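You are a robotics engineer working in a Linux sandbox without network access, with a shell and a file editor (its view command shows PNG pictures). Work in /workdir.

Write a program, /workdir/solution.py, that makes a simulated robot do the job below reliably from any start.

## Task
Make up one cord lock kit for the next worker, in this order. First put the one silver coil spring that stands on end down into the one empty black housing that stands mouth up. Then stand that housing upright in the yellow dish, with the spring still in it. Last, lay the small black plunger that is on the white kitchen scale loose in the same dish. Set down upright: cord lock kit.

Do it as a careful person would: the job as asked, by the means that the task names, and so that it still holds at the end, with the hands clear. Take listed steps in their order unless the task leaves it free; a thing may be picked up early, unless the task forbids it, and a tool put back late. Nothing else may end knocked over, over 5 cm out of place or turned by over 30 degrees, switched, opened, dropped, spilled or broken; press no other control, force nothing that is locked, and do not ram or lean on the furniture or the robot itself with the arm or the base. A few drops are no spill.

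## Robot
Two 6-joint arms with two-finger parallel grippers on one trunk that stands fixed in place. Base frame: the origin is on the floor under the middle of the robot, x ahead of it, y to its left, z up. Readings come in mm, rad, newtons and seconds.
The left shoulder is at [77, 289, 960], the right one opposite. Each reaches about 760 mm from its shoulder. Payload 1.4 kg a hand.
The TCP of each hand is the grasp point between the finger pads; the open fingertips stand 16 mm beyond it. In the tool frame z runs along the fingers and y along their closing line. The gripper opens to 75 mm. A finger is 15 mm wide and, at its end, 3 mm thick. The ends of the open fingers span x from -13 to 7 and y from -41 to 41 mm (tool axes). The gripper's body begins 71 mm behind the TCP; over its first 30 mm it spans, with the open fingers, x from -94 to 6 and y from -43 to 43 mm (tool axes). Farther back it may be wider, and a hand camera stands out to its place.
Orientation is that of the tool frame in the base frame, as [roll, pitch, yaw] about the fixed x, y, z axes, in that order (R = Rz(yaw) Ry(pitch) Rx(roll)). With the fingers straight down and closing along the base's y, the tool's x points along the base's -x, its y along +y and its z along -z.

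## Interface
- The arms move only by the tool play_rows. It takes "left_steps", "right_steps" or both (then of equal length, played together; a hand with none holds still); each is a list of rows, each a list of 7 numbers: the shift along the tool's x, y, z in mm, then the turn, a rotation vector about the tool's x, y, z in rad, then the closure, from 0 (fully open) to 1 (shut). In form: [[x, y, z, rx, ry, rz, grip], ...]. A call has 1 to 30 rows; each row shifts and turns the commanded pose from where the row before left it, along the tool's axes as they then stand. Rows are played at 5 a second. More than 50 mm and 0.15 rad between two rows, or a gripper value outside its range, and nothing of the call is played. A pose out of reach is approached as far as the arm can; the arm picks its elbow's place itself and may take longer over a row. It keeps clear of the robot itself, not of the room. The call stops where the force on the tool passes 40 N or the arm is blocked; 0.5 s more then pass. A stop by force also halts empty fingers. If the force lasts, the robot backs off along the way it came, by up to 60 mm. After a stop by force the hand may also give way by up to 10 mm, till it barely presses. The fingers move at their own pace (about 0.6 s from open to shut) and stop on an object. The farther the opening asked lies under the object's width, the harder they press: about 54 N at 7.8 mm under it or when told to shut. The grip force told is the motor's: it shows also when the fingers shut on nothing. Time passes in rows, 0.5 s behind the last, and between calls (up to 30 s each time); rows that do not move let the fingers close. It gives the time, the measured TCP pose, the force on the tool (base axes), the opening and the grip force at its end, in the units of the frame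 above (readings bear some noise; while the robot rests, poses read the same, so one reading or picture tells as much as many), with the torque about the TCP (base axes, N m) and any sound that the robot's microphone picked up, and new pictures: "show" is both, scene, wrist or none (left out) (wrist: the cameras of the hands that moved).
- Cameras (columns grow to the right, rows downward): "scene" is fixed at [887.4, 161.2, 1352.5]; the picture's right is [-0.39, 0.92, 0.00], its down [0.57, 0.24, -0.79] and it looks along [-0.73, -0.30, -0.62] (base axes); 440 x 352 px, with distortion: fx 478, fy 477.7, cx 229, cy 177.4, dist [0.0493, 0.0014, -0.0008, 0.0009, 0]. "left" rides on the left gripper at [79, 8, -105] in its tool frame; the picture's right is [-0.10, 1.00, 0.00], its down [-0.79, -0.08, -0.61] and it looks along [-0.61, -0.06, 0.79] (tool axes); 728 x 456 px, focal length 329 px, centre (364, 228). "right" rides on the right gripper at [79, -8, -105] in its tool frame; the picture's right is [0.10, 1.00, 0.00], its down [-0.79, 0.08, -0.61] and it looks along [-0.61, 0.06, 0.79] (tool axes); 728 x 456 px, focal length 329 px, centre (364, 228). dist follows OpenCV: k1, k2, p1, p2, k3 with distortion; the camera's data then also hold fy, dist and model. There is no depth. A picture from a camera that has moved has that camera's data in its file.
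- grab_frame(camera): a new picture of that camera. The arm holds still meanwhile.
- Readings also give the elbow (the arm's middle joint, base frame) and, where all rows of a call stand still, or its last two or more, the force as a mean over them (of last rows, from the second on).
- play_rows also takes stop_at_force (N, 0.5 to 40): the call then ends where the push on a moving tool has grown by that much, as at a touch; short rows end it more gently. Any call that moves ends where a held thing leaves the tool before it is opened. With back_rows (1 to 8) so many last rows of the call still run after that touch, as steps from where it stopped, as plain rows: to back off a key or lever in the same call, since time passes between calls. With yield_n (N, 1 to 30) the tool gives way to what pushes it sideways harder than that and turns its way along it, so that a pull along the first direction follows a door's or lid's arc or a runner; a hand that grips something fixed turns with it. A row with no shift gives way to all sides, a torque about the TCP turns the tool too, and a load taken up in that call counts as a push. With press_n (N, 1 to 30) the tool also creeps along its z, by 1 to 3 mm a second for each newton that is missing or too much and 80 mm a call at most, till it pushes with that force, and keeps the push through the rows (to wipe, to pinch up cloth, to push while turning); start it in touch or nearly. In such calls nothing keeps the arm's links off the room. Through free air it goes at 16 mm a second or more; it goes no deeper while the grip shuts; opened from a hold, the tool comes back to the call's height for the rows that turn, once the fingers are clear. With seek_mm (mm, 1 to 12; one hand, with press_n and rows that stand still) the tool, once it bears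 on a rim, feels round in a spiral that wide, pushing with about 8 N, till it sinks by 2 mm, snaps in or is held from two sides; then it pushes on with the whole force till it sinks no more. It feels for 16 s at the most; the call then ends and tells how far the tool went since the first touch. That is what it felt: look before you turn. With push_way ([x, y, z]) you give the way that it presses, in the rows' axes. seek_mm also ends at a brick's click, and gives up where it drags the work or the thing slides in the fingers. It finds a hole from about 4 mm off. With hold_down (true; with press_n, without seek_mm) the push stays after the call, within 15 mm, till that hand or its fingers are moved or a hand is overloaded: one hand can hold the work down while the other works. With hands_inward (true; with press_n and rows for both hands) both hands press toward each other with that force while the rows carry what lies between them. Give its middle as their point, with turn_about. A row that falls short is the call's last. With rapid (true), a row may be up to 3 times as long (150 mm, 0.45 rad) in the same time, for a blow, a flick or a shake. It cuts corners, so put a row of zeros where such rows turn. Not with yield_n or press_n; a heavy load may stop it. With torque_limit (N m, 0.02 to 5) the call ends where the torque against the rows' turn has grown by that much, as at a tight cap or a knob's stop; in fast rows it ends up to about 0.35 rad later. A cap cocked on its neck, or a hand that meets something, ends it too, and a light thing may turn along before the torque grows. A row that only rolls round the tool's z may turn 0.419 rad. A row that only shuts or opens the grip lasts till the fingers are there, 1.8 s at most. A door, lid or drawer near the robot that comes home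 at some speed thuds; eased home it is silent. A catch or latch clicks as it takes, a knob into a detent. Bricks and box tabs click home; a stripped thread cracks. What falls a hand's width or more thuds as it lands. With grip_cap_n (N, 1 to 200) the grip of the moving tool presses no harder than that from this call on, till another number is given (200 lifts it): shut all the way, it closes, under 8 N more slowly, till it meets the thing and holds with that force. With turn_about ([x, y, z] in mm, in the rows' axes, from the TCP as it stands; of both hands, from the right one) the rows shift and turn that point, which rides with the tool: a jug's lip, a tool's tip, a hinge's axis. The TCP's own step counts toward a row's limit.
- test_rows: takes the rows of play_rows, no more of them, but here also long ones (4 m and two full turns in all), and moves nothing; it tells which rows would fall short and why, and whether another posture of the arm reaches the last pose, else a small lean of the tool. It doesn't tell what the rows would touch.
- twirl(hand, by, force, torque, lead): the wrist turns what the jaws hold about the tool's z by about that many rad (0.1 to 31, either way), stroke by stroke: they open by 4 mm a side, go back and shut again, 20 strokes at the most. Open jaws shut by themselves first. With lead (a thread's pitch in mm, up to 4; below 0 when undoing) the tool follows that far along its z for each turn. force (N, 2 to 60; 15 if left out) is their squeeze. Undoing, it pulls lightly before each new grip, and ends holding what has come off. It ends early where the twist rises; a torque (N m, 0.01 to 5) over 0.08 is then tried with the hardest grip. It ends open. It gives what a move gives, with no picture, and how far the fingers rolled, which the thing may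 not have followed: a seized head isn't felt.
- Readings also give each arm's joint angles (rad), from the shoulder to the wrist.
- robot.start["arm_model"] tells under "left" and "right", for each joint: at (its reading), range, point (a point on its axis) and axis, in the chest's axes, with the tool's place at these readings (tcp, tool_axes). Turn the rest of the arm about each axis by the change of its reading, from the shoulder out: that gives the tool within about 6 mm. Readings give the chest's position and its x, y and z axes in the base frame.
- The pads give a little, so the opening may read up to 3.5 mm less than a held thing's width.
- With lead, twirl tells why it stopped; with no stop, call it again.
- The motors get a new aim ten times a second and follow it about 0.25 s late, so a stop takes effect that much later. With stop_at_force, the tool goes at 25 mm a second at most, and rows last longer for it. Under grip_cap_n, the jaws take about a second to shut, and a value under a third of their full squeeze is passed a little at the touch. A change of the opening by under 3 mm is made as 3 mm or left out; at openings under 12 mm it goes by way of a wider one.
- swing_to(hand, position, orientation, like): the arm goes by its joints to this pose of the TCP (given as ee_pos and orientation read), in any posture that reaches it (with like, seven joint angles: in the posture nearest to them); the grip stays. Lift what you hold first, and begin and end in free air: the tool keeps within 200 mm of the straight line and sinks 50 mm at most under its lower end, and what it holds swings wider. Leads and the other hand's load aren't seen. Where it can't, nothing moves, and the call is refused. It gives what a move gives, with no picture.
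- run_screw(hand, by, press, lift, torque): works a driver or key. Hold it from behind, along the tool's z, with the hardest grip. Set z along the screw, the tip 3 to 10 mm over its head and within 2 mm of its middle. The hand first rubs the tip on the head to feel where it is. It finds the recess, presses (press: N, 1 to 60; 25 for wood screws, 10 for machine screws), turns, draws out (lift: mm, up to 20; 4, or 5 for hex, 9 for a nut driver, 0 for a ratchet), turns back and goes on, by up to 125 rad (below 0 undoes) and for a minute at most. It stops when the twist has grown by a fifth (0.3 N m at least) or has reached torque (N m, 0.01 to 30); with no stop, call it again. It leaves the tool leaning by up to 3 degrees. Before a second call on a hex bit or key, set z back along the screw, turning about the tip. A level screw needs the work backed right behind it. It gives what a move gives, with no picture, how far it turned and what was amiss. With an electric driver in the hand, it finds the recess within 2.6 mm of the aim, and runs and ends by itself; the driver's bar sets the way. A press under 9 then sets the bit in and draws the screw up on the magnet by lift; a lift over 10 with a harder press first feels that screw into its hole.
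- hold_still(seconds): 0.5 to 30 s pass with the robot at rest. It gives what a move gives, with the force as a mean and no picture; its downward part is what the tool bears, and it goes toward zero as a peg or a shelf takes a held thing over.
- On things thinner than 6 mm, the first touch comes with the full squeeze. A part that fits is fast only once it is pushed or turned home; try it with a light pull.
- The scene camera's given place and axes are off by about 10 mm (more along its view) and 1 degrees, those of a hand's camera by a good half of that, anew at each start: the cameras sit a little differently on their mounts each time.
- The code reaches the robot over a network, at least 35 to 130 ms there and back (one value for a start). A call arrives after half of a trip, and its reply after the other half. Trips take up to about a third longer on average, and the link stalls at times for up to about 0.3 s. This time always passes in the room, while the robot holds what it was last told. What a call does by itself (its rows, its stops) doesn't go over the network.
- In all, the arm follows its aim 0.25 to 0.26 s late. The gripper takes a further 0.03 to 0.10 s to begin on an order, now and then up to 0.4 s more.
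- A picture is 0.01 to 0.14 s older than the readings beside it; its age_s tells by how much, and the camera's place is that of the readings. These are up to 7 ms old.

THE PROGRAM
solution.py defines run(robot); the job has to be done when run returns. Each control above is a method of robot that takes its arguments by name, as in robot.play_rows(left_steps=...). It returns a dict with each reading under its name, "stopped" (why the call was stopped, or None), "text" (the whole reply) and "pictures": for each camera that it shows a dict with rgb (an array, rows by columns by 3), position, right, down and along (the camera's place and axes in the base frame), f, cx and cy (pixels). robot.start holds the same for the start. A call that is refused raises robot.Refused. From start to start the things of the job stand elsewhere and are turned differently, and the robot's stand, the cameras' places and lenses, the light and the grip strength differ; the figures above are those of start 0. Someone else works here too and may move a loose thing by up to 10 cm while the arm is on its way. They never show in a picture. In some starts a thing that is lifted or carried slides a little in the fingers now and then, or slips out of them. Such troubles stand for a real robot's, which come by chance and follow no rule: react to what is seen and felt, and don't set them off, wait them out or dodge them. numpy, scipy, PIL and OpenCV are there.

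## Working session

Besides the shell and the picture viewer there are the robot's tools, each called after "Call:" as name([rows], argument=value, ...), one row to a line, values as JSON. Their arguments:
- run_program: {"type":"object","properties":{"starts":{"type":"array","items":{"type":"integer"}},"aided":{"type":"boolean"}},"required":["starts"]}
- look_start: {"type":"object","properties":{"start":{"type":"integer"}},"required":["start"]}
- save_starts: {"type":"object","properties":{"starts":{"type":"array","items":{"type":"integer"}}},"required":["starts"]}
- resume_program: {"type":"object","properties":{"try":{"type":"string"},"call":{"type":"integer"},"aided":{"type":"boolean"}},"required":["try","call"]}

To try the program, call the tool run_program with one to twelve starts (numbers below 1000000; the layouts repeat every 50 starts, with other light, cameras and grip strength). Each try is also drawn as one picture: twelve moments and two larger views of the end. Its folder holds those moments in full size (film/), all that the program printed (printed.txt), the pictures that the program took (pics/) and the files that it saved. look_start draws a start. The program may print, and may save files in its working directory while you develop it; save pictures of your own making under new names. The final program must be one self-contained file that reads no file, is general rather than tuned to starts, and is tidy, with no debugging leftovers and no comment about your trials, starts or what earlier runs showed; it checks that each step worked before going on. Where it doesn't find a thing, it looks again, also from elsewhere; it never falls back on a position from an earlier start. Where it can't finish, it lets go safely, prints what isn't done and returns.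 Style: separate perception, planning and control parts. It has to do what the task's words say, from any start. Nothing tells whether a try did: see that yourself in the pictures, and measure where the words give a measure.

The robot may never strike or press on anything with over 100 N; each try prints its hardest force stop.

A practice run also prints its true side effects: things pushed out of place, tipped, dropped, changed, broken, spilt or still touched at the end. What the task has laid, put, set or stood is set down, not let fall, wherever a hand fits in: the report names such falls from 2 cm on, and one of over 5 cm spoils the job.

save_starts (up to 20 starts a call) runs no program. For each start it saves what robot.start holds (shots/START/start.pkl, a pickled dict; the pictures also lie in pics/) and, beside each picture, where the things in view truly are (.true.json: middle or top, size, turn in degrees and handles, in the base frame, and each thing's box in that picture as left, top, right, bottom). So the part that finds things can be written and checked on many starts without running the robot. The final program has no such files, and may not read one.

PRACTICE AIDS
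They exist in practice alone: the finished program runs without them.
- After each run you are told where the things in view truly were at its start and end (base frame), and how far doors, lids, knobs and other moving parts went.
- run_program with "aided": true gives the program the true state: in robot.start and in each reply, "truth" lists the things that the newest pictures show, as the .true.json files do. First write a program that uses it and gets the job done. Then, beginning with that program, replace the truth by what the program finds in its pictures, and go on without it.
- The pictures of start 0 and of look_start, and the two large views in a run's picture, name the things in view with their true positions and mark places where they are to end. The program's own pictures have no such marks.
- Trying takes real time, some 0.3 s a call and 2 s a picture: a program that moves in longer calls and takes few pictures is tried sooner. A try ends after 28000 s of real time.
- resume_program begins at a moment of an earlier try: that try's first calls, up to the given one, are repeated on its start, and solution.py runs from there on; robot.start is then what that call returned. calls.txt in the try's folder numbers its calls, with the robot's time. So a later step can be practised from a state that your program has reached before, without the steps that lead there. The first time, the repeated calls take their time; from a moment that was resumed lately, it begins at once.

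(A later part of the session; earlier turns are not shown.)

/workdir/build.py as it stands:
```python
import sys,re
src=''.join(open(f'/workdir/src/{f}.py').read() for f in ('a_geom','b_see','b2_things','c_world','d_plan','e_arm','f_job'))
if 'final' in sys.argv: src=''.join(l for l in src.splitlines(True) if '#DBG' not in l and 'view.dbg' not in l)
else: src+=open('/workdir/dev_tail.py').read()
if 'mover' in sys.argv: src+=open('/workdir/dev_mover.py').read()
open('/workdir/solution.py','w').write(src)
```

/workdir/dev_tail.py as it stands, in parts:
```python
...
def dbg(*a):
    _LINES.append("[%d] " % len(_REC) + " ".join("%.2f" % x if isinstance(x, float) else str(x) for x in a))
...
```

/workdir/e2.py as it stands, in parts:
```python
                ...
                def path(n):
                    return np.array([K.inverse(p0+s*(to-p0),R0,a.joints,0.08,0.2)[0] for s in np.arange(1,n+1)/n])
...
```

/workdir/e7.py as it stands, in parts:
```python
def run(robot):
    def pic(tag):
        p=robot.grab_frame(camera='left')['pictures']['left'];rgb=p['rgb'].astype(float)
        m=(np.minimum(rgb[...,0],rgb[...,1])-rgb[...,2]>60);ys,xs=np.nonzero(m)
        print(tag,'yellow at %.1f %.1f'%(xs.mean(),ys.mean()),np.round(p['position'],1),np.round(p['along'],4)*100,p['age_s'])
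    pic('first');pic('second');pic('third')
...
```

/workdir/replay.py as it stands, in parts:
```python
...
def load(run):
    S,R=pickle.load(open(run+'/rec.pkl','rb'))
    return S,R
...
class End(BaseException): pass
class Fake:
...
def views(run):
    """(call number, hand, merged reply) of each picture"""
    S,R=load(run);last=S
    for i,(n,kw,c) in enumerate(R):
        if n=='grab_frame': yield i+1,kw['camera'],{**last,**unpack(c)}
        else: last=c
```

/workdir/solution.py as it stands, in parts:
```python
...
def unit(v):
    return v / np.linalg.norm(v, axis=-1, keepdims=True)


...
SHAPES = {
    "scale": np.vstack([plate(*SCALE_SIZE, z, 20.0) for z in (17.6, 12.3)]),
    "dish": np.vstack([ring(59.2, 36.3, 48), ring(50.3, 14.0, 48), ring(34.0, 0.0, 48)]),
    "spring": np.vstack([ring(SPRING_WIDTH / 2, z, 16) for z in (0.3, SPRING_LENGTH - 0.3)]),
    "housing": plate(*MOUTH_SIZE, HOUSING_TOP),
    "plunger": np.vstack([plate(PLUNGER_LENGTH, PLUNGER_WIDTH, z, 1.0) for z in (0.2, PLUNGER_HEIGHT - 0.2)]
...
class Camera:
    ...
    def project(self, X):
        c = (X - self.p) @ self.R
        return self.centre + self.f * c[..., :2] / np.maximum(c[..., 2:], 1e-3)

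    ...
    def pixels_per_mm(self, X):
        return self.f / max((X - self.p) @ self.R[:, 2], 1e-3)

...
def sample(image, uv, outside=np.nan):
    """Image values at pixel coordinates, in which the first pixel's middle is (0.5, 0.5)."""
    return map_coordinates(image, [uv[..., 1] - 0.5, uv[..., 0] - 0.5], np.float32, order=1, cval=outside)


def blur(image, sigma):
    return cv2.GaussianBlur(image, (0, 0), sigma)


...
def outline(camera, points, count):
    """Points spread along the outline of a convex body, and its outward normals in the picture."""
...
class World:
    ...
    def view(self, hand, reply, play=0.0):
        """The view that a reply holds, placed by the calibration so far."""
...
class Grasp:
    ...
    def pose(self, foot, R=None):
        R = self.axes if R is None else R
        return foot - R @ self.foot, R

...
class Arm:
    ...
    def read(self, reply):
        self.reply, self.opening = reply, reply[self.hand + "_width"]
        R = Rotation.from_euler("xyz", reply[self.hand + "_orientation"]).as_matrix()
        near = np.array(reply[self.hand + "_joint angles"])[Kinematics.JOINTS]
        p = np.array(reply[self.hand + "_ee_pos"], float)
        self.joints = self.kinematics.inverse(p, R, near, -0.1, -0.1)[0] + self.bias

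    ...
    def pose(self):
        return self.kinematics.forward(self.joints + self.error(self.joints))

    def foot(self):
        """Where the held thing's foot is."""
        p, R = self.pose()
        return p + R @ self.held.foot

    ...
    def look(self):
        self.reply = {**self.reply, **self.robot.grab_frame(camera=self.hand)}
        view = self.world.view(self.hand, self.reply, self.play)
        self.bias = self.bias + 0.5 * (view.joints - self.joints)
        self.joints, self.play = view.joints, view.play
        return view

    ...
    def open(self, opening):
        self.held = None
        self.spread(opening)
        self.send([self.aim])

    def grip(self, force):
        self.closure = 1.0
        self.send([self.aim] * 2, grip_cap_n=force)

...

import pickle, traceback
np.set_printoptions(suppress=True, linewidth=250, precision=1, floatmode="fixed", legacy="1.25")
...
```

```bash
cd /workdir && cat > t89.py <<'E'
# crops of the housing in the last pictures of final-build runs (no rec.pkl): finds the darkest blob in the yellow
import sys,glob,cv2,numpy as np,os
rows=[]
for run in sys.argv[1:]:
    fs=sorted(f for f in glob.glob('runs/%s/pics/*_*.png'%run) if 'scene' not in f)[-14:]
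    ims=[]
    for f in fs:
        im=cv2.imread(f); b,g,r=cv2.split(im.astype(np.float32))
        yel=((np.minimum(r,g)-b-0.6*abs(r-g))/(r+40)>0.2).astype(np.uint8)
        n,l,st,ce=cv2.connectedComponentsWithStats(cv2.morphologyEx(yel,cv2.MORPH_OPEN,np.ones((5,5))))
        if n<2: continue
        k=1+st[1:,4].argmax()
        if st[k,4]<3000: continue
        c=ce[k].astype(int);w=70
        a=cv2.copyMakeBorder(im,200,200,200,200,0)[c[1]-w+200:c[1]+w+200,c[0]-w+200:c[0]+w+200]
        a=cv2.resize((255*(a/255.)**0.55).astype(np.uint8),None,fx=2,fy=2,interpolation=cv2.INTER_CUBIC)
        cv2.putText(a,run[-2:]+' '+os.path.basename(f)[:3],(2,14),0,.5,(255,0,0),1);ims.append(a)
    ims=ims[-5:]
    while len(ims)<5: ims.append(np.zeros((280,280,3),np.uint8))
    rows.append(np.hstack(ims))
cv2.imwrite('m.png',np.vstack(rows))
E
python t89.py 046_start35 046_start39 046_start41 047_start43 047_start46 047_start47
```

```text
(no output)
```

View /workdir/m.png

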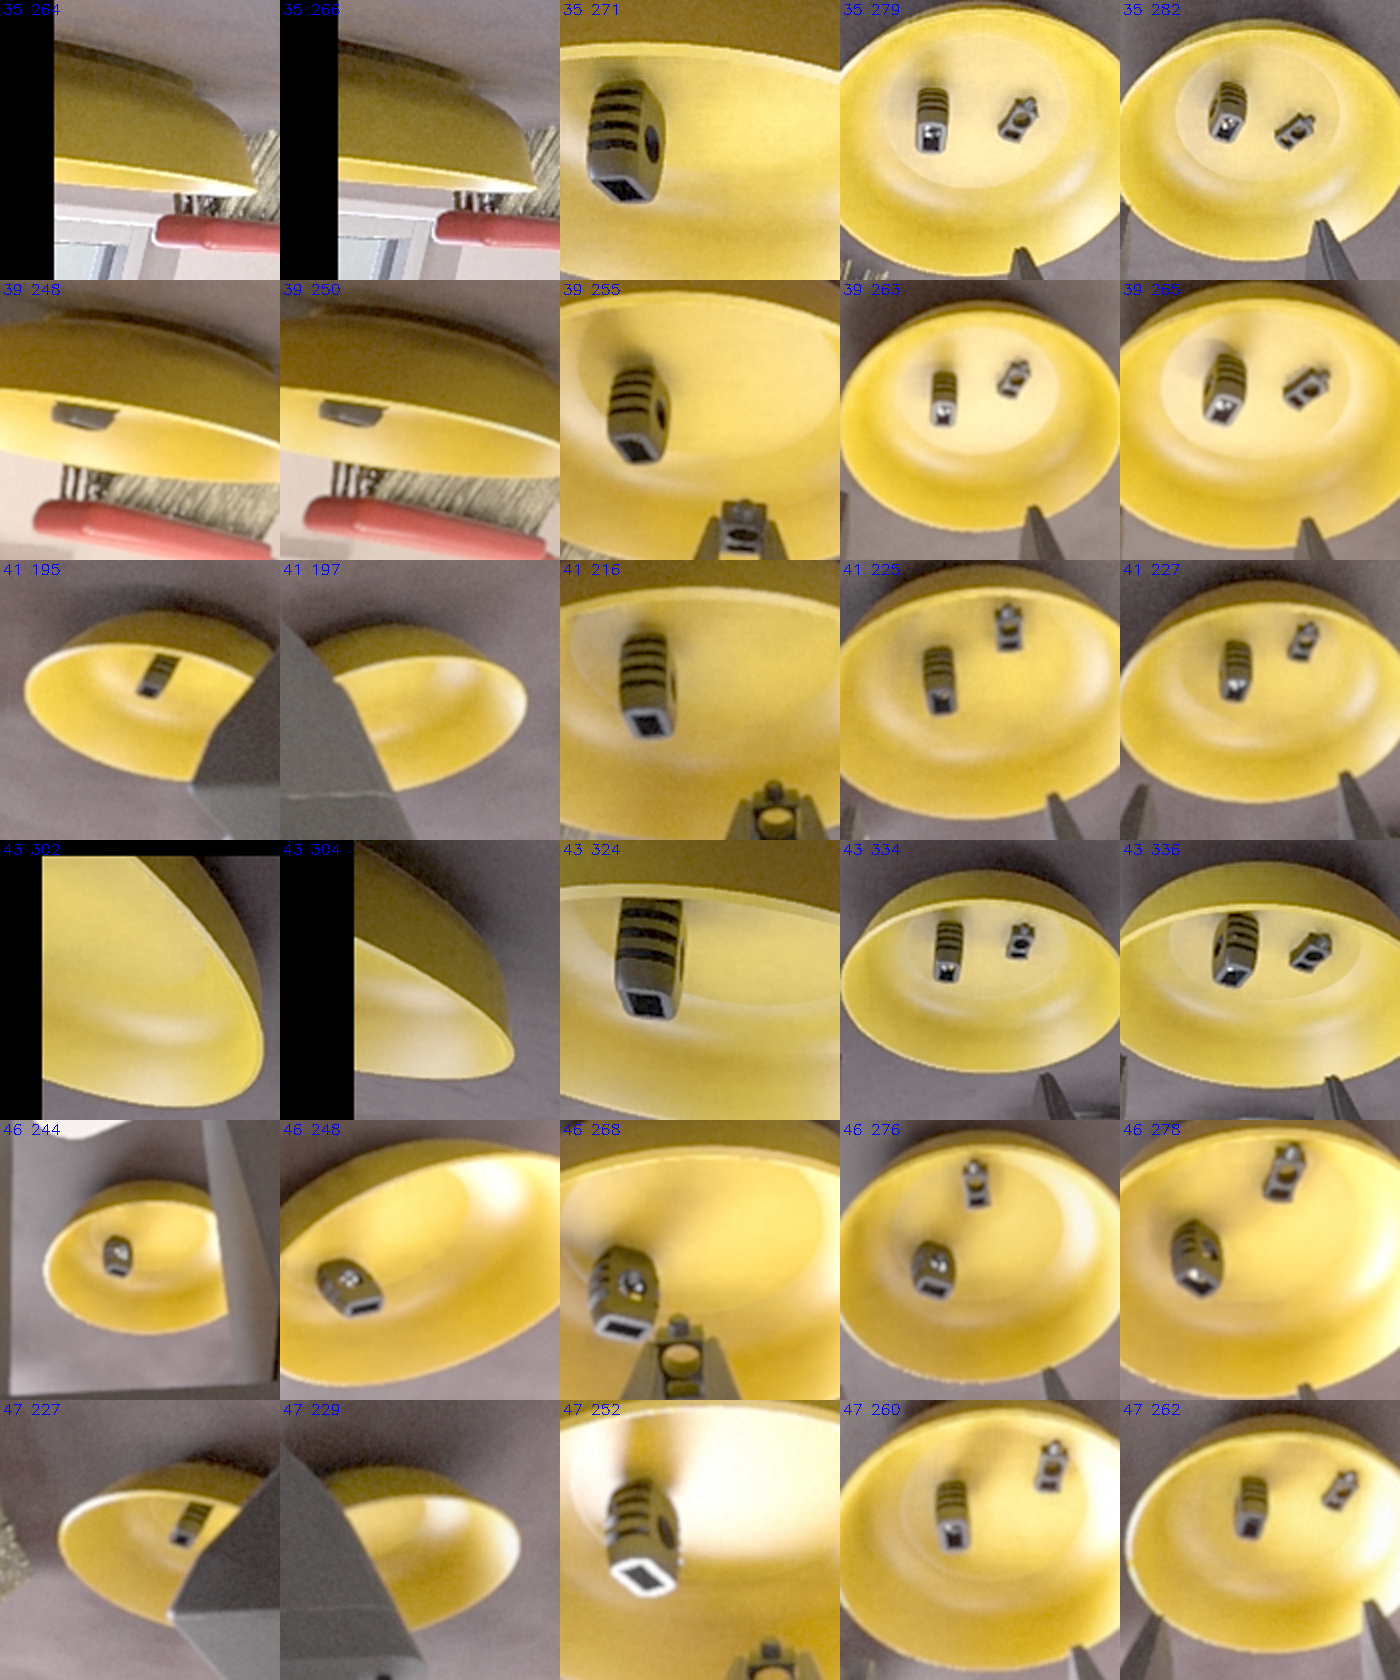

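```bash
cd /workdir && ls -d runs/04[0-5]_* runs/048_* | tr '\n' ' '; cat > t90.py <<'E'
# dataset of pictures with the held spring
from replay import *
import glob,os
from multiprocessing import Pool
def one(run):
    if not os.path.exists(run+'/rec.pkl'): return []
    G={};exec(compile(open(run+'/solution.py').read(),'solution.py','exec'),G)
    out=[];A=G['Arm'];look=A.look;grip=A.grip;st={}
    def lk(s):
        v=look(s)
        if s.held and s.held.name=='spring':
            out.append(dict(run=run,call=len(G['_REC']),rgb=v.rgb.astype(np.uint8),clear=v.clear.astype(np.uint8),cam=(v.tool_camera.p,v.tool_camera.R,v.f,v.centre),foot=s.held.foot.copy(),axes=s.held.axes.copy(),opening=s.opening,shift=st.get('shift'),tool=v.tool,table=s.world.table))
            if len(out)>=3: raise End()
        return v
    def gr(s,f):
        p,R=s.pose();grip(s,f);p2,R2=s.pose();st['shift']=R.T@(p2-p)
    A.look=lk;A.grip=gr
    try: G['_main'](G['_Rec'](Fake(run)))
    except End: pass
    except Exception as e: print(run,e)
    return out
if __name__=='__main__':
    runs=sorted(glob.glob('runs/04[0-58]_*'))
    with Pool(2) as p: r=p.map(one,runs)
    pickle.dump(r,open('held.pkl','wb'));print([len(x) for x in r])
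E
time python t90.py
```

```text
runs/040_start209 runs/040_start210 runs/040_start214 runs/040_start216 runs/040_start217 runs/040_start222 runs/040_start227 runs/040_start228 runs/041_start201 runs/041_start206 runs/041_start214 runs/041_start232 runs/041_start259 runs/041_start264 runs/041_start266 runs/041_start277 runs/042_start260 runs/042_start264 runs/042_start272 runs/042_start278 runs/042_start281 runs/042_start309 runs/042_start316 runs/042_start327 runs/043_start10 runs/043_start12 runs/043_start13 runs/043_start19 runs/043_start2 runs/043_start20 runs/043_start3 runs/043_start5 runs/044_start1 runs/044_start15 runs/044_start20 runs/044_start23 runs/044_start28 runs/044_start32 runs/044_start34 runs/044_start8 runs/045_start354 runs/045_start356 runs/045_start357 runs/045_start361 runs/045_start363 runs/045_start367 runs/045_start375 runs/045_start381 runs/048_start48 runs/048_start98 kind 1
141 MOVED spring [44.2 24.6 -0.1]
148 the spring is no longer in view
kind 0
105 MOVED housing [52.6  0.9  1.7]
kind 1
78 MOVED spring [ 0.7 85.0 -0.2]
82 the spring is no longer where it was
kind 0
103 MOVED housing [ 26.4 -42.1  -1.1]
122 the housing has been turned
kind 0
134 MOVED housing [ 73.9 -41.0   0.5]
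153 the housing has been turned
kind 0
103 MOVED housing [ 64.1 -16.8  -0.7]
kind 1
106 MOVED spring [ 36.4 -36.2   2.0]
110 the spring is no longer where it was
kind 1
110 MOVED spring [55.7 34.6  1.0]
117 the spring is no longer in view
kind 1
107 MOVED spring [ -0.4 -49.0  -0.8]
111 the spring is no longer where it was
kind 0
kind 1
118 MOVED spring [  0.2 -83.5   1.3]
122 the spring is no longer where it was
kind 1
63 the housing is no longer where it was
kind 0
128 MOVED housing [ 33.1 -54.6  -0.2]
153 the housing has been turned
kind 0
103 MOVED housing [ 26.5 -42.3   0.9]
kind 1
104 MOVED spring [45.1 72.1 -0.4]
108 the spring is no longer where it was
kind 1
106 MOVED spring [  0.2 -83.1   1.6]
110 the spring is no longer where it was
[3, 3, 3, 3, 3, 3, 3, 3, 3, 3, 3, 3, 3, 3, 3, 3, 3, 3, 3, 3, 3, 3, 3, 3, 3, 3, 3, 3, 3, 3, 3, 3, 3, 3, 3, 3, 3, 3, 3, 3, 3, 3, 3, 3, 3, 3, 3, 3, 3, 3]
real	4m50.202s
user	8m53.904s
sys	0m3.043s
```

```bash
cd /workdir && python build.py >/dev/null; cat > t91.py <<'E'
import pickle,sys
exec(open('solution.py').read().split('import pickle, traceback')[0])
D=pickle.load(open('held.pkl','rb'))
which=int(sys.argv[1]); a,b=int(sys.argv[2]),int(sys.argv[3])
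ims=[]
for r in D[a:b]:
    d=r[which];cam=Camera(*d['cam']);k=5;w=20;h=24
    c=cam.project(d['foot']+d['axes']@[0,0,7]).astype(int)
    im=d['rgb'][c[1]-h:c[1]+h,c[0]-w:c[0]+w,::-1]
    im=cv2.resize((255*(im/255.)**0.7).astype(np.uint8),None,fx=k,fy=k,interpolation=cv2.INTER_CUBIC)
    pts,_=outline(cam,d['foot']+SHAPES['spring']@d['axes'].T,30)
    for u in cam.project(pts): cv2.circle(im,tuple(((u-c+[w,h])*k).astype(int)),1,(0,0,255),-1)
    cv2.putText(im,d['run'][5:8]+'_'+d['run'][14:],(2,12),0,.45,(0,255,255),1)
    cv2.putText(im,'%.1f %.1f'%tuple(d['shift'][[0,2]]),(2,28),0,.45,(0,255,0),1)
    ims.append(im)
n=7
while len(ims)%n: ims.append(0*ims[0])
cv2.imwrite('m.png',np.vstack([np.hstack(ims[i:i+n]) for i in range(0,len(ims),n)]))
E
python t91.py 0 15 50
```

```text
(no output)
```

View /workdir/m.png

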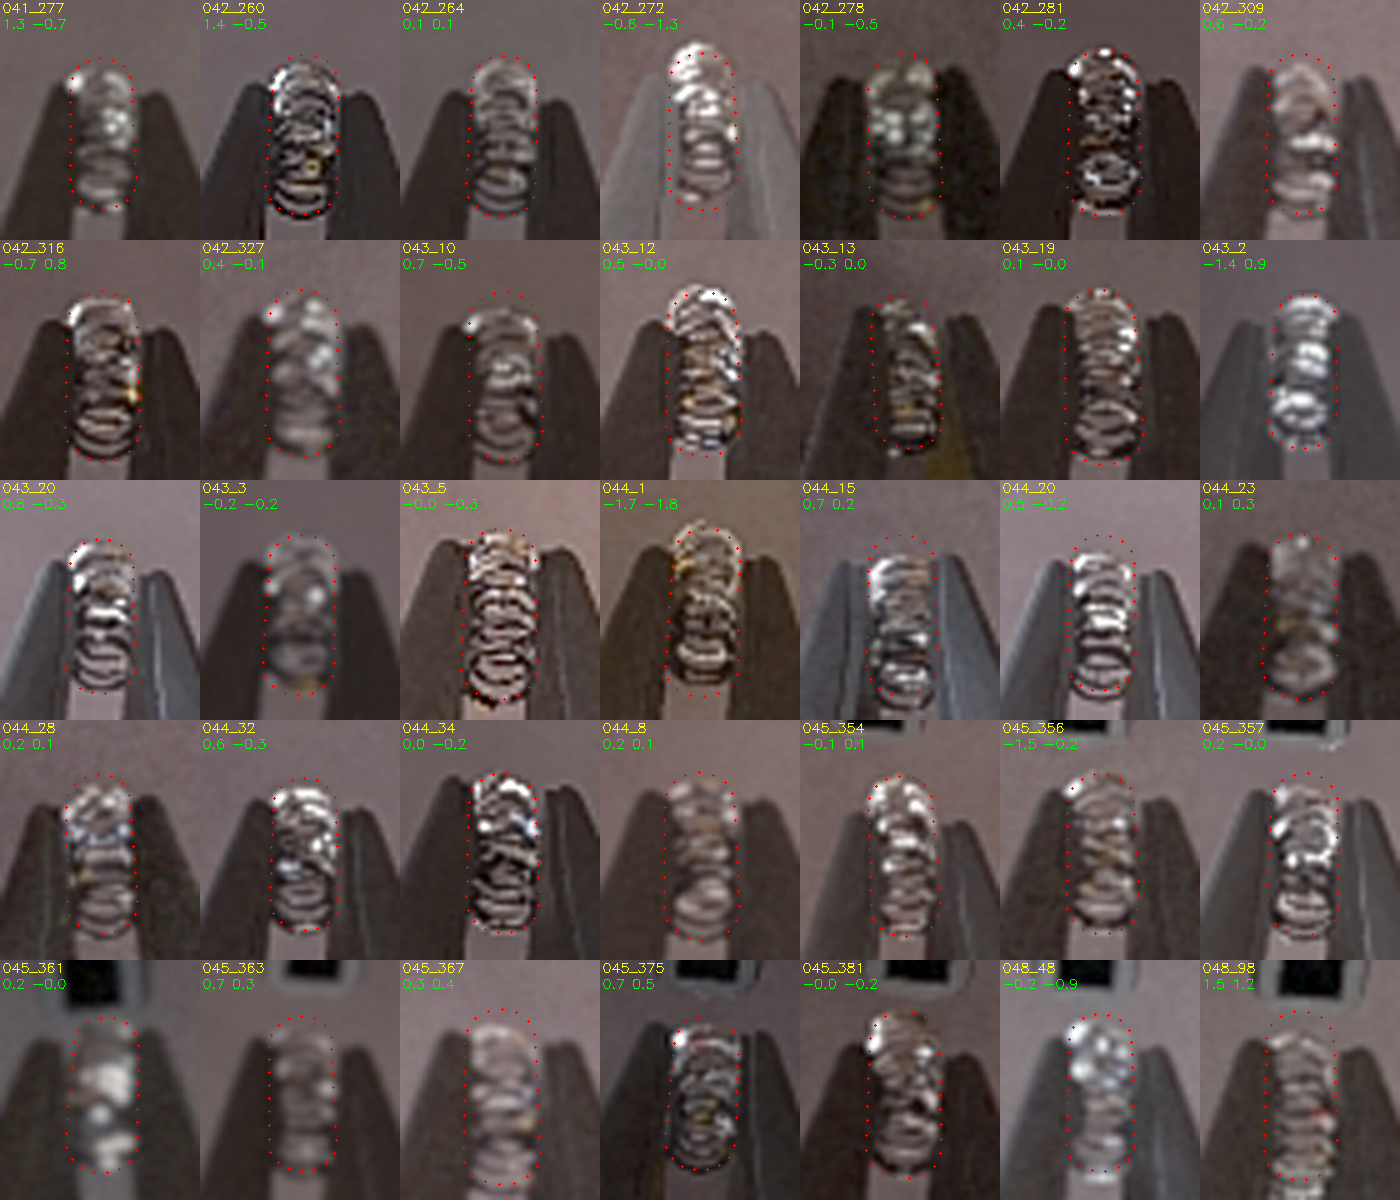

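```bash
cd /workdir && python t91.py 2 15 50
```

```text
(no output)
```

View /workdir/m.png

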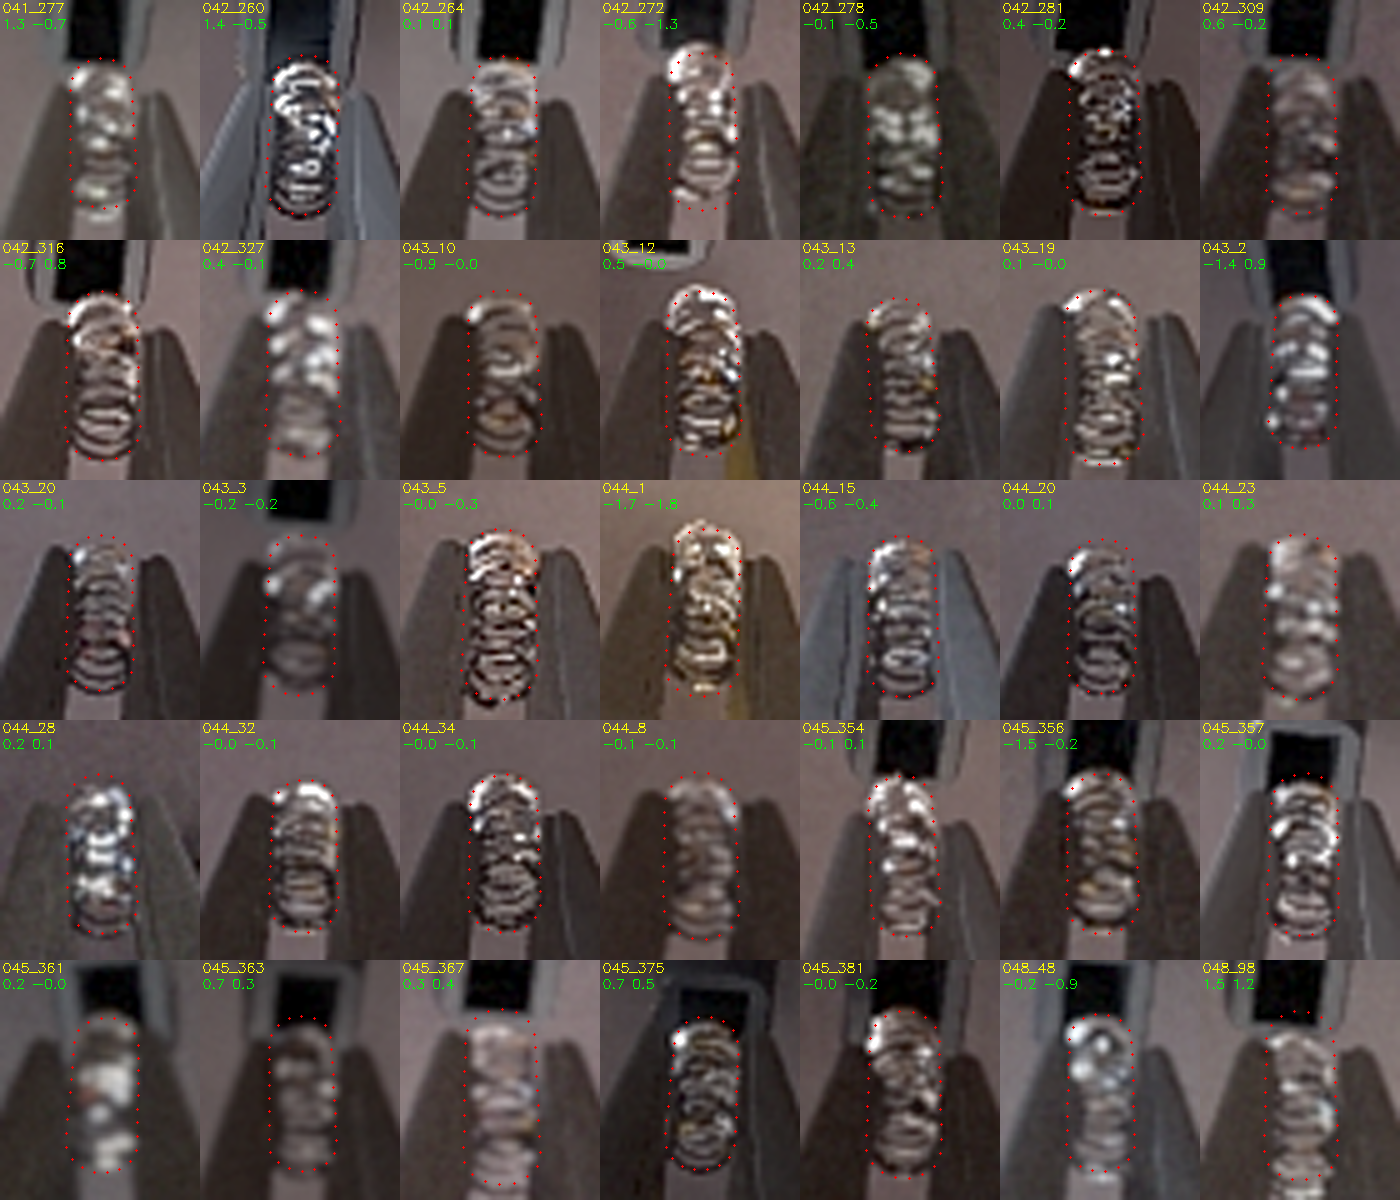

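```bash
cd /workdir && cat > t92.py <<'E'
import pickle,sys,os
from replay import *
exec(open('solution.py').read().split('import pickle, traceback')[0])
if not os.path.exists('held2.pkl'):
    D=pickle.load(open('held.pkl','rb'));out=[]
    for r in D:
        d=r[0]
        if d['run'][5:8]>='045':
            prev=[(i,v) for i,h,v in views(d['run']) if i<d['call']][-1]
            d['rgb']=list(prev[1]['pictures'].values())[0]['rgb']
        out.append(d)
    pickle.dump(out,open('held2.pkl','wb'))
D=pickle.load(open('held2.pkl','rb'))
def measure(view,foot,axes):
    camera = view.tool_camera
    points, normals = outline(camera, foot + SHAPES["spring"] @ axes.T, 80)
    way = unit(camera.project(foot) - camera.project(foot + axes[:, 2]))
    steps = np.arange(-12, 12.1, 0.25)
    lines = camera.project(points[normals @ way > 0.55])[:, None] + steps[:, None] * way
    values = np.log(sample(blur(view.grey, 0.5), lines, 0) + 8)
    beyond=values[:, steps > 7]
    marks = np.abs(values - np.median(beyond)) > max(4 * beyond.std(), 0.08)
    k=np.cumsum(marks.mean(0) - 0.3).argmax()
    return steps[k], beyond.std(), marks[:,max(k-12,0):k].mean(), way
class V: pass
ims=[];res=[]
for d in D:
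    v=V();v.tool_camera=cam=Camera(*d['cam']);v.grey=d['rgb'].astype(np.float32).mean(2)
    e,sd,fill,way=measure(v,d['foot'],d['axes'])
    ray=unit(d['foot']-cam.p);perp=unit(np.cross(ray,[0,1,0]));perp*=np.sign(perp[0])
    res.append((e/cam.pixels_per_mm(d['foot']),-d['shift']@perp,sd,fill))
    k=5;w=14;h=20
    c=cam.project(d['foot']+d['axes']@[0,0,2]).astype(int)
    im=d['rgb'][c[1]-h:c[1]+h,c[0]-w:c[0]+w,::-1]
    im=cv2.resize((255*(im/255.)**0.7).astype(np.uint8),None,fx=k,fy=k,interpolation=cv2.INTER_CUBIC)
    pts,nn=outline(cam,d['foot']+SHAPES['spring']@d['axes'].T,40)
    for u in cam.project(pts[nn@way>.3]): cv2.circle(im,tuple(((u+e*way-c+[w,h])*k).astype(int)),1,(0,0,255),-1)
    cv2.putText(im,d['run'][5:8]+'_'+d['run'][14:],(2,12),0,.45,(0,255,255),1)
    cv2.putText(im,'%.1f %.1f %.2f'%res[-1][:3],(2,28),0,.45,(0,255,0),1)
    ims.append(im)
n=10
while len(ims)%n: ims.append(0*ims[0])
cv2.imwrite('m.png',np.vstack([np.hstack(ims[i:i+n]) for i in range(0,len(ims),n)]))
res=np.array(res);print(res.mean(0),res.std(0),np.corrcoef(res[:,0],res[:,1])[0,1],np.polyfit(res[:,1],res[:,0],1),np.sort(res[:,3])[:5])
E
python t92.py
```

```text
[-0.24551301 -0.07909446  0.01834714  0.77201954] [0.80625091 0.76249652 0.01071263 0.11794483] 0.528826482561662 [ 0.55917216 -0.20128559] [0.38888889 0.54861111 0.57638889 0.58333333 0.58928571]
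```

View /workdir/m.png

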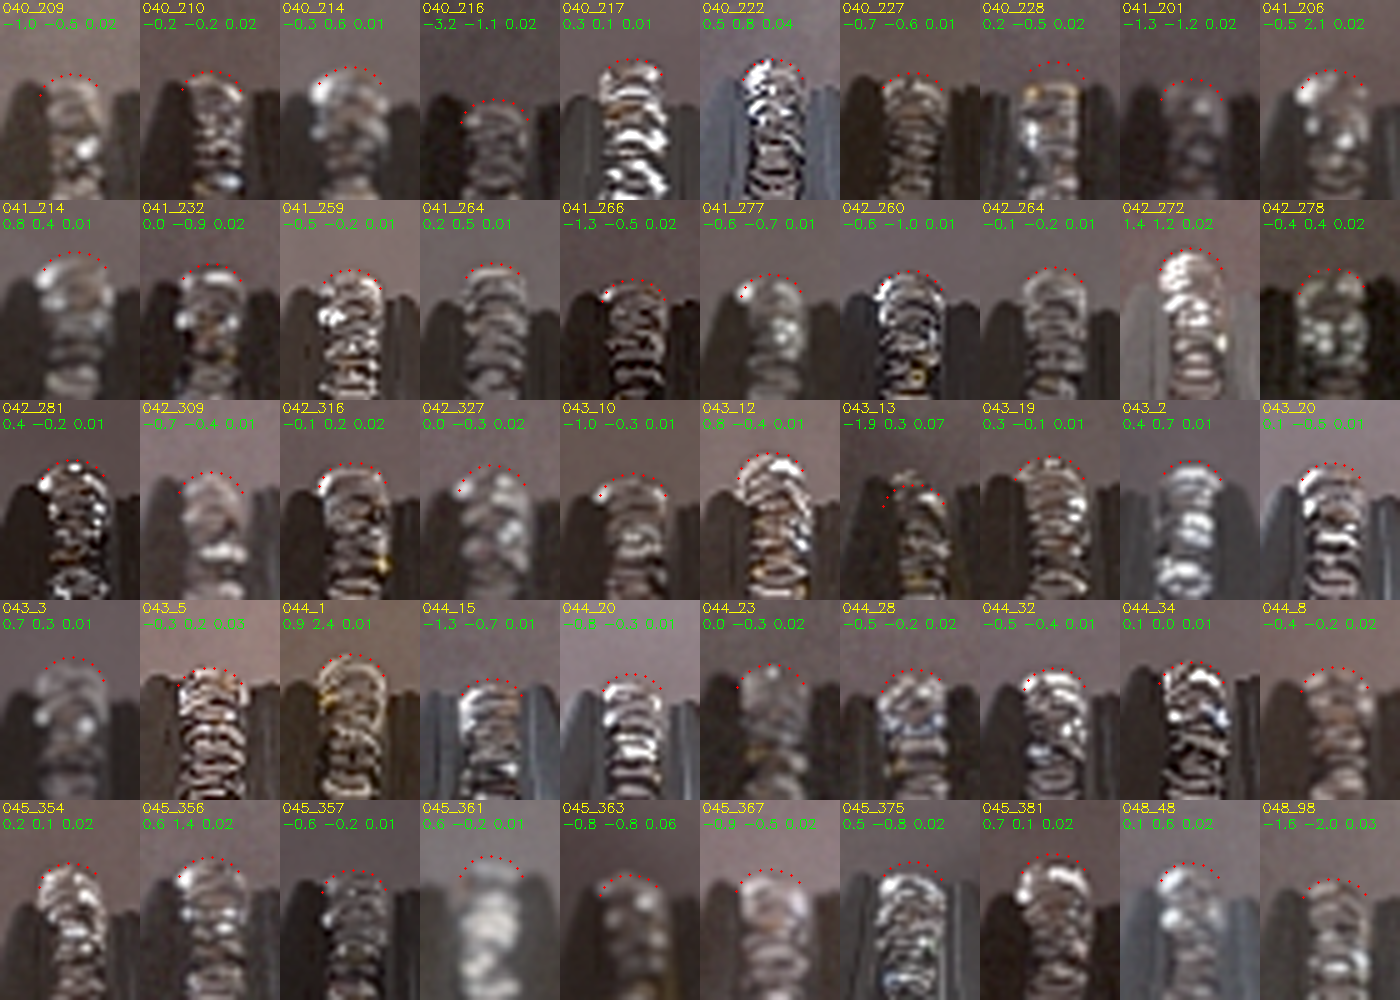

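```bash
cd /workdir && cat >> t92.py <<'E'
import re
for d,r in sorted(zip(D,res),key=lambda a:a[1][0]):
    L=open(d['run']+'/dbg.txt').read().split('\n')
    s=[l.split()[2:] for l in L if '] sink' in l]
    sp=[l for l in L if 'SPRING' in l][0].split('SPRING')[1]
    print(d['run'][5:],'%.1f %.1f'%(r[0],r[1]),sp,' '.join('%s:%.1f/%.1f'%(a[0],float(a[2]),float(a[3])) for a in s[:5]),[l.split()[2] for l in L if 'PINCH' in l])
E
python t92.py | cut -c1-170
```

```text
[-0.24551301 -0.07909446  0.01834714  0.77201954] [0.80625091 0.76249652 0.01071263 0.11794483] 0.528826482561662 [ 0.55917216 -0.20128559] [0.38888889 0.54861111 0.57638
040_start216 -3.2 -1.1  right [0.0 0.3] 4.50:-0.8/4.5 5.80:-1.3/6.7 5.80:1.0/4.1 5.80:-0.1/4.8 ['0.00']
043_start13 -1.9 0.3  right [ 0.0 -5.8] 4.50:-0.1/4.9 ['0.00']
048_start98 -1.6 -2.0  right [0.0 0.3] 4.50:5.2/3.7 4.50:5.3/2.7 []
041_start201 -1.3 -1.2  right [ 0.0 -0.2] 4.50:0.9/2.3 5.80:0.5/6.3 5.80:1.0/5.2 5.80:0.3/4.8 ['0.00']
041_start266 -1.3 -0.5  right [0.0 0.5] 4.50:0.2/3.9 ['0.00']
044_start15 -1.3 -0.7  left [ 0.0 -0.4] 4.50:0.5/3.7 5.80:-0.1/6.7 ['0.00']
040_start209 -1.0 -0.5  right [ 0.0 -0.2] 4.50:2.4/0.7 4.50:3.3/1.0 4.50:-0.5/3.7 ['0.00']
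043_start10 -1.0 -0.3  right [ 0.0 -0.1] 4.50:0.7/2.5 5.80:-0.2/5.4 ['0.00']
045_start367 -0.9 -0.5  right [ 0.0 -0.4] 4.50:0.2/2.5 5.80:0.2/4.7 ['0.00']
045_start363 -0.8 -0.8  right [ 0.0 -5.8] 4.50:-1.3/5.2 5.80:-0.6/5.9 ['0.00']
044_start20 -0.8 -0.3  right [0.0 0.0] 4.50:0.5/3.2 5.80:1.1/5.1 5.80:-0.3/6.5 ['0.00']
040_start227 -0.7 -0.6  right [0.0 0.4] 4.50:0.5/1.1 4.50:-0.6/4.0 5.80:-0.9/6.7 5.80:0.9/5.3 5.80:-0.7/6.5 ['0.00']
042_start309 -0.7 -0.4  right [ 0.0 -0.1] 4.50:0.4/1.3 4.50:-1.3/4.6 5.80:0.2/6.3 ['0.00']
041_start277 -0.6 -0.7  right [ 0.0 -0.1] 4.50:1.2/2.8 5.80:1.4/5.3 5.80:0.7/5.2 5.80:-1.0/7.0 5.80:0.0/5.8 ['0.00']
042_start260 -0.6 -1.0  right [0.0 0.7] 4.50:0.6/3.1 5.80:-0.1/5.7 ['0.00']
045_start357 -0.6 -0.2  right [0.0 0.5] 4.50:-0.5/3.5 5.80:-0.3/5.9 ['0.00']
041_start259 -0.5 -0.2  right [0.0 0.1] 4.50:0.2/3.0 5.80:-0.6/5.8 ['0.00']
044_start32 -0.5 -0.4  right [0.0 0.6] 4.50:0.1/3.0 5.80:-0.4/5.5 ['0.00']
044_start28 -0.5 -0.2  left [0.0 0.3] 4.50:-1.5/4.8 5.80:0.1/5.1 ['0.00']
041_start206 -0.5 2.1  right [ 0.0 -0.4] 4.50:-0.0/4.1 ['0.00']
042_start278 -0.4 0.4  left [0.0 0.3] 4.50:-1.3/4.6 5.80:-0.6/6.1 ['0.00']
044_start8 -0.4 -0.2  right [0.0 0.4] 4.50:-0.1/3.4 5.80:-1.0/6.0 5.80:-0.3/6.4 ['0.00']
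040_start214 -0.3 0.6  right [ 0.0 -0.1] 4.50:2.7/1.3 4.50:1.1/2.9 5.80:2.3/7.0 4.50:0.8/2.6 5.80:0.1/5.0 ['0.00']
043_start5 -0.3 0.2  right [0.0 0.2] 4.50:0.4/3.2 5.80:-0.1/6.2 ['0.00']
040_start210 -0.2 -0.2  right [0.0 0.2] 4.50:0.1/3.0 5.80:-0.9/5.3 5.80:0.9/4.4 5.80:-1.6/6.8 5.80:-0.4/5.5 ['0.00']
042_start264 -0.1 -0.2  right [0.0 0.3] 4.50:1.0/1.4 4.50:1.2/2.5 5.80:2.5/4.7 4.50:1.1/2.8 5.80:1.0/4.7 ['0.00']
042_start316 -0.1 0.2  right [0.0 0.3] 4.50:0.3/4.1 ['0.00']
041_start232 0.0 -0.9  right [ 0.0 -0.6] 4.50:0.7/2.5 5.80:0.7/3.7 5.80:-1.1/5.8 5.80:-1.0/6.0 5.80:-1.2/6.0 ['0.00']
042_start327 0.0 -0.3  right [0.0 0.4] 4.50:-0.3/2.9 5.80:-0.4/5.5 ['0.00']
044_start23 0.0 -0.3  right [0.0 0.2] 4.50:-0.3/3.1 5.80:-0.0/5.8 ['0.00']
044_start34 0.1 0.0  right [0.0 0.6] 4.50:0.3/3.8 ['0.00']
043_start20 0.1 -0.5  right [0.0 0.3] 4.50:0.1/2.8 5.80:-0.1/4.0 ['0.00']
048_start48 0.1 0.6  right [0.0 0.2] 4.50:2.9/3.5 4.50:1.3/4.3 5.80:2.1/6.9 5.80:1.3/5.5 5.80:-0.9/6.8 ['0.00']
040_start228 0.2 -0.5  left [0.0 0.5] 4.50:-1.2/4.0 5.80:-0.1/5.1 ['0.00']
041_start264 0.2 0.5  right [0.0 0.1] 4.50:-0.2/4.2 ['0.00']
045_start354 0.2 0.1  right [0.0 1.2] 4.50:-0.2/4.8 ['0.00']
043_start19 0.3 -0.1  right [0.0 0.1] 4.50:1.1/3.0 5.80:0.1/7.0 ['0.00']
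040_start217 0.3 0.1  right [0.0 0.4] 4.50:0.3/2.8 5.80:-0.5/3.8 ['0.00']
043_start2 0.4 0.7  left [0.0 0.1] 4.50:0.6/3.3 5.80:0.3/7.0 ['0.00']
042_start281 0.4 -0.2  right [0.0 0.4] 4.50:-0.5/4.1 5.80:-1.5/7.0 5.80:1.1/4.7 5.80:-0.7/6.8 ['0.00']
045_start375 0.5 -0.8  right [0.0 0.8] 4.50:1.1/2.8 5.80:0.5/7.4 ['0.00']
040_start222 0.5 0.8  right [0.0 0.7] 4.50:-0.3/2.6 5.80:-1.3/4.7 5.80:-1.6/6.7 5.80:1.4/5.3 5.80:0.1/6.4 ['0.00']
045_start356 0.6 1.4  right [ 0.0 -0.1] 4.50:-0.8/5.0 5.80:-1.1/6.8 5.80:-1.4/6.7 5.80:1.4/6.2 5.80:-0.9/6.6 ['0.00']
045_start361 0.6 -0.2  left [ 0.0 -0.3] 4.50:-0.4/3.3 5.80:-1.9/7.9 5.80:0.1/6.5 ['0.00']
045_start381 0.7 0.1  right [ 0.0 -0.2] 4.50:0.2/4.5 ['0.00']
043_start3 0.7 0.3  right [0.0 0.2] 4.50:0.3/3.1 5.80:-0.6/4.6 ['0.00']
043_start12 0.8 -0.4  right [ 0.0 -0.6] 4.50:0.7/2.9 5.80:0.9/5.1 5.80:-1.4/7.0 5.80:-0.1/7.7 5.80:1.4/5.6 ['0.00']
041_start214 0.8 0.4  right [0.0 0.7] 4.50:1.9/2.8 4.50:1.4/5.9 5.80:-0.2/7.0 ['0.00']
044_start1 0.9 2.4  right [0.0 0.4] 4.50:-2.2/4.4 4.50:1.1/2.5 5.80:0.8/3.3 4.50:-0.3/5.2 ['0.00']
042_start272 1.4 1.2  right [ 0.0 -1.1] 4.50:1.5/2.8 4.50:1.1/3.2 5.80:0.4/7.7 ['0.00']
```

Call:
look_start(start=48)

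```text
clock: 0.0
left_ee_pos: [317.7, 105.8, 977.5]
left_orientation: [3.137, 0.003, -3.142]
left_contact_force: [-0.9, -0.4, -0.2]
left_ft_torque: [0.01, 0.03, -0.03]
left_width: 75.0
left_finger_force: 0.1
left_joint angles: [0.574, 0.335, 0.0, 1.443, 1.365, 1.578, 0.574]
left_elbow: [150.1, 241.9, 1209.1]
right_ee_pos: [361.9, -158.1, 944.4]
right_orientation: [3.129, 0.005, -3.14]
right_contact_force: [1.0, -0.6, 0.5]
right_ft_torque: [0.0, -0.01, 0.01]
right_width: 75.0
right_finger_force: 0.1
right_joint angles: [0.386, 0.389, 0.0, 1.497, 1.246, 1.562, 0.384]
right_elbow: [171.0, -255.0, 1204.0]
chest position: [0.1, -0.1, 960.0]
chest axes: [[1.0, 0.0, 0.0], [0.0, 1.0, 0.0], [0.0, 0.0, 1.0]]
pictures: runs/049_start48/pics/000_scene.png, runs/049_start48/pics/000_right.png, runs/049_start48/pics/000_left.png
```

Call:
save_starts(starts=[35,36,37,38,39,40,41,42,43,44,45,46,47,48,49])

```text
shots/35: start.pkl, pics/000_scene.true.json, pics/000_right.true.json, pics/000_left.true.json
shots/36: start.pkl, pics/000_scene.true.json, pics/000_right.true.json, pics/000_left.true.json
shots/37: start.pkl, pics/000_scene.true.json, pics/000_right.true.json, pics/000_left.true.json
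shots/38: start.pkl, pics/000_scene.true.json, pics/000_right.true.json, pics/000_left.true.json
shots/39: start.pkl, pics/000_scene.true.json, pics/000_right.true.json, pics/000_left.true.json
shots/40: start.pkl, pics/000_scene.true.json, pics/000_right.true.json, pics/000_left.true.json
shots/41: start.pkl, pics/000_scene.true.json, pics/000_right.true.json, pics/000_left.true.json
shots/42: start.pkl, pics/000_scene.true.json, pics/000_right.true.json, pics/000_left.true.json
shots/43: start.pkl, pics/000_scene.true.json, pics/000_right.true.json, pics/000_left.true.json
shots/44: start.pkl, pics/000_scene.true.json, pics/000_right.true.json, pics/000_left.true.json
shots/45: start.pkl, pics/000_scene.true.json, pics/000_right.true.json, pics/000_left.true.json
shots/46: start.pkl, pics/000_scene.true.json, pics/000_right.true.json, pics/000_left.true.json
shots/47: start.pkl, pics/000_scene.true.json, pics/000_right.true.json, pics/000_left.true.json
shots/48: start.pkl, pics/000_scene.true.json, pics/000_right.true.json, pics/000_left.true.json
shots/49: start.pkl, pics/000_scene.true.json, pics/000_right.true.json, pics/000_left.true.json
```

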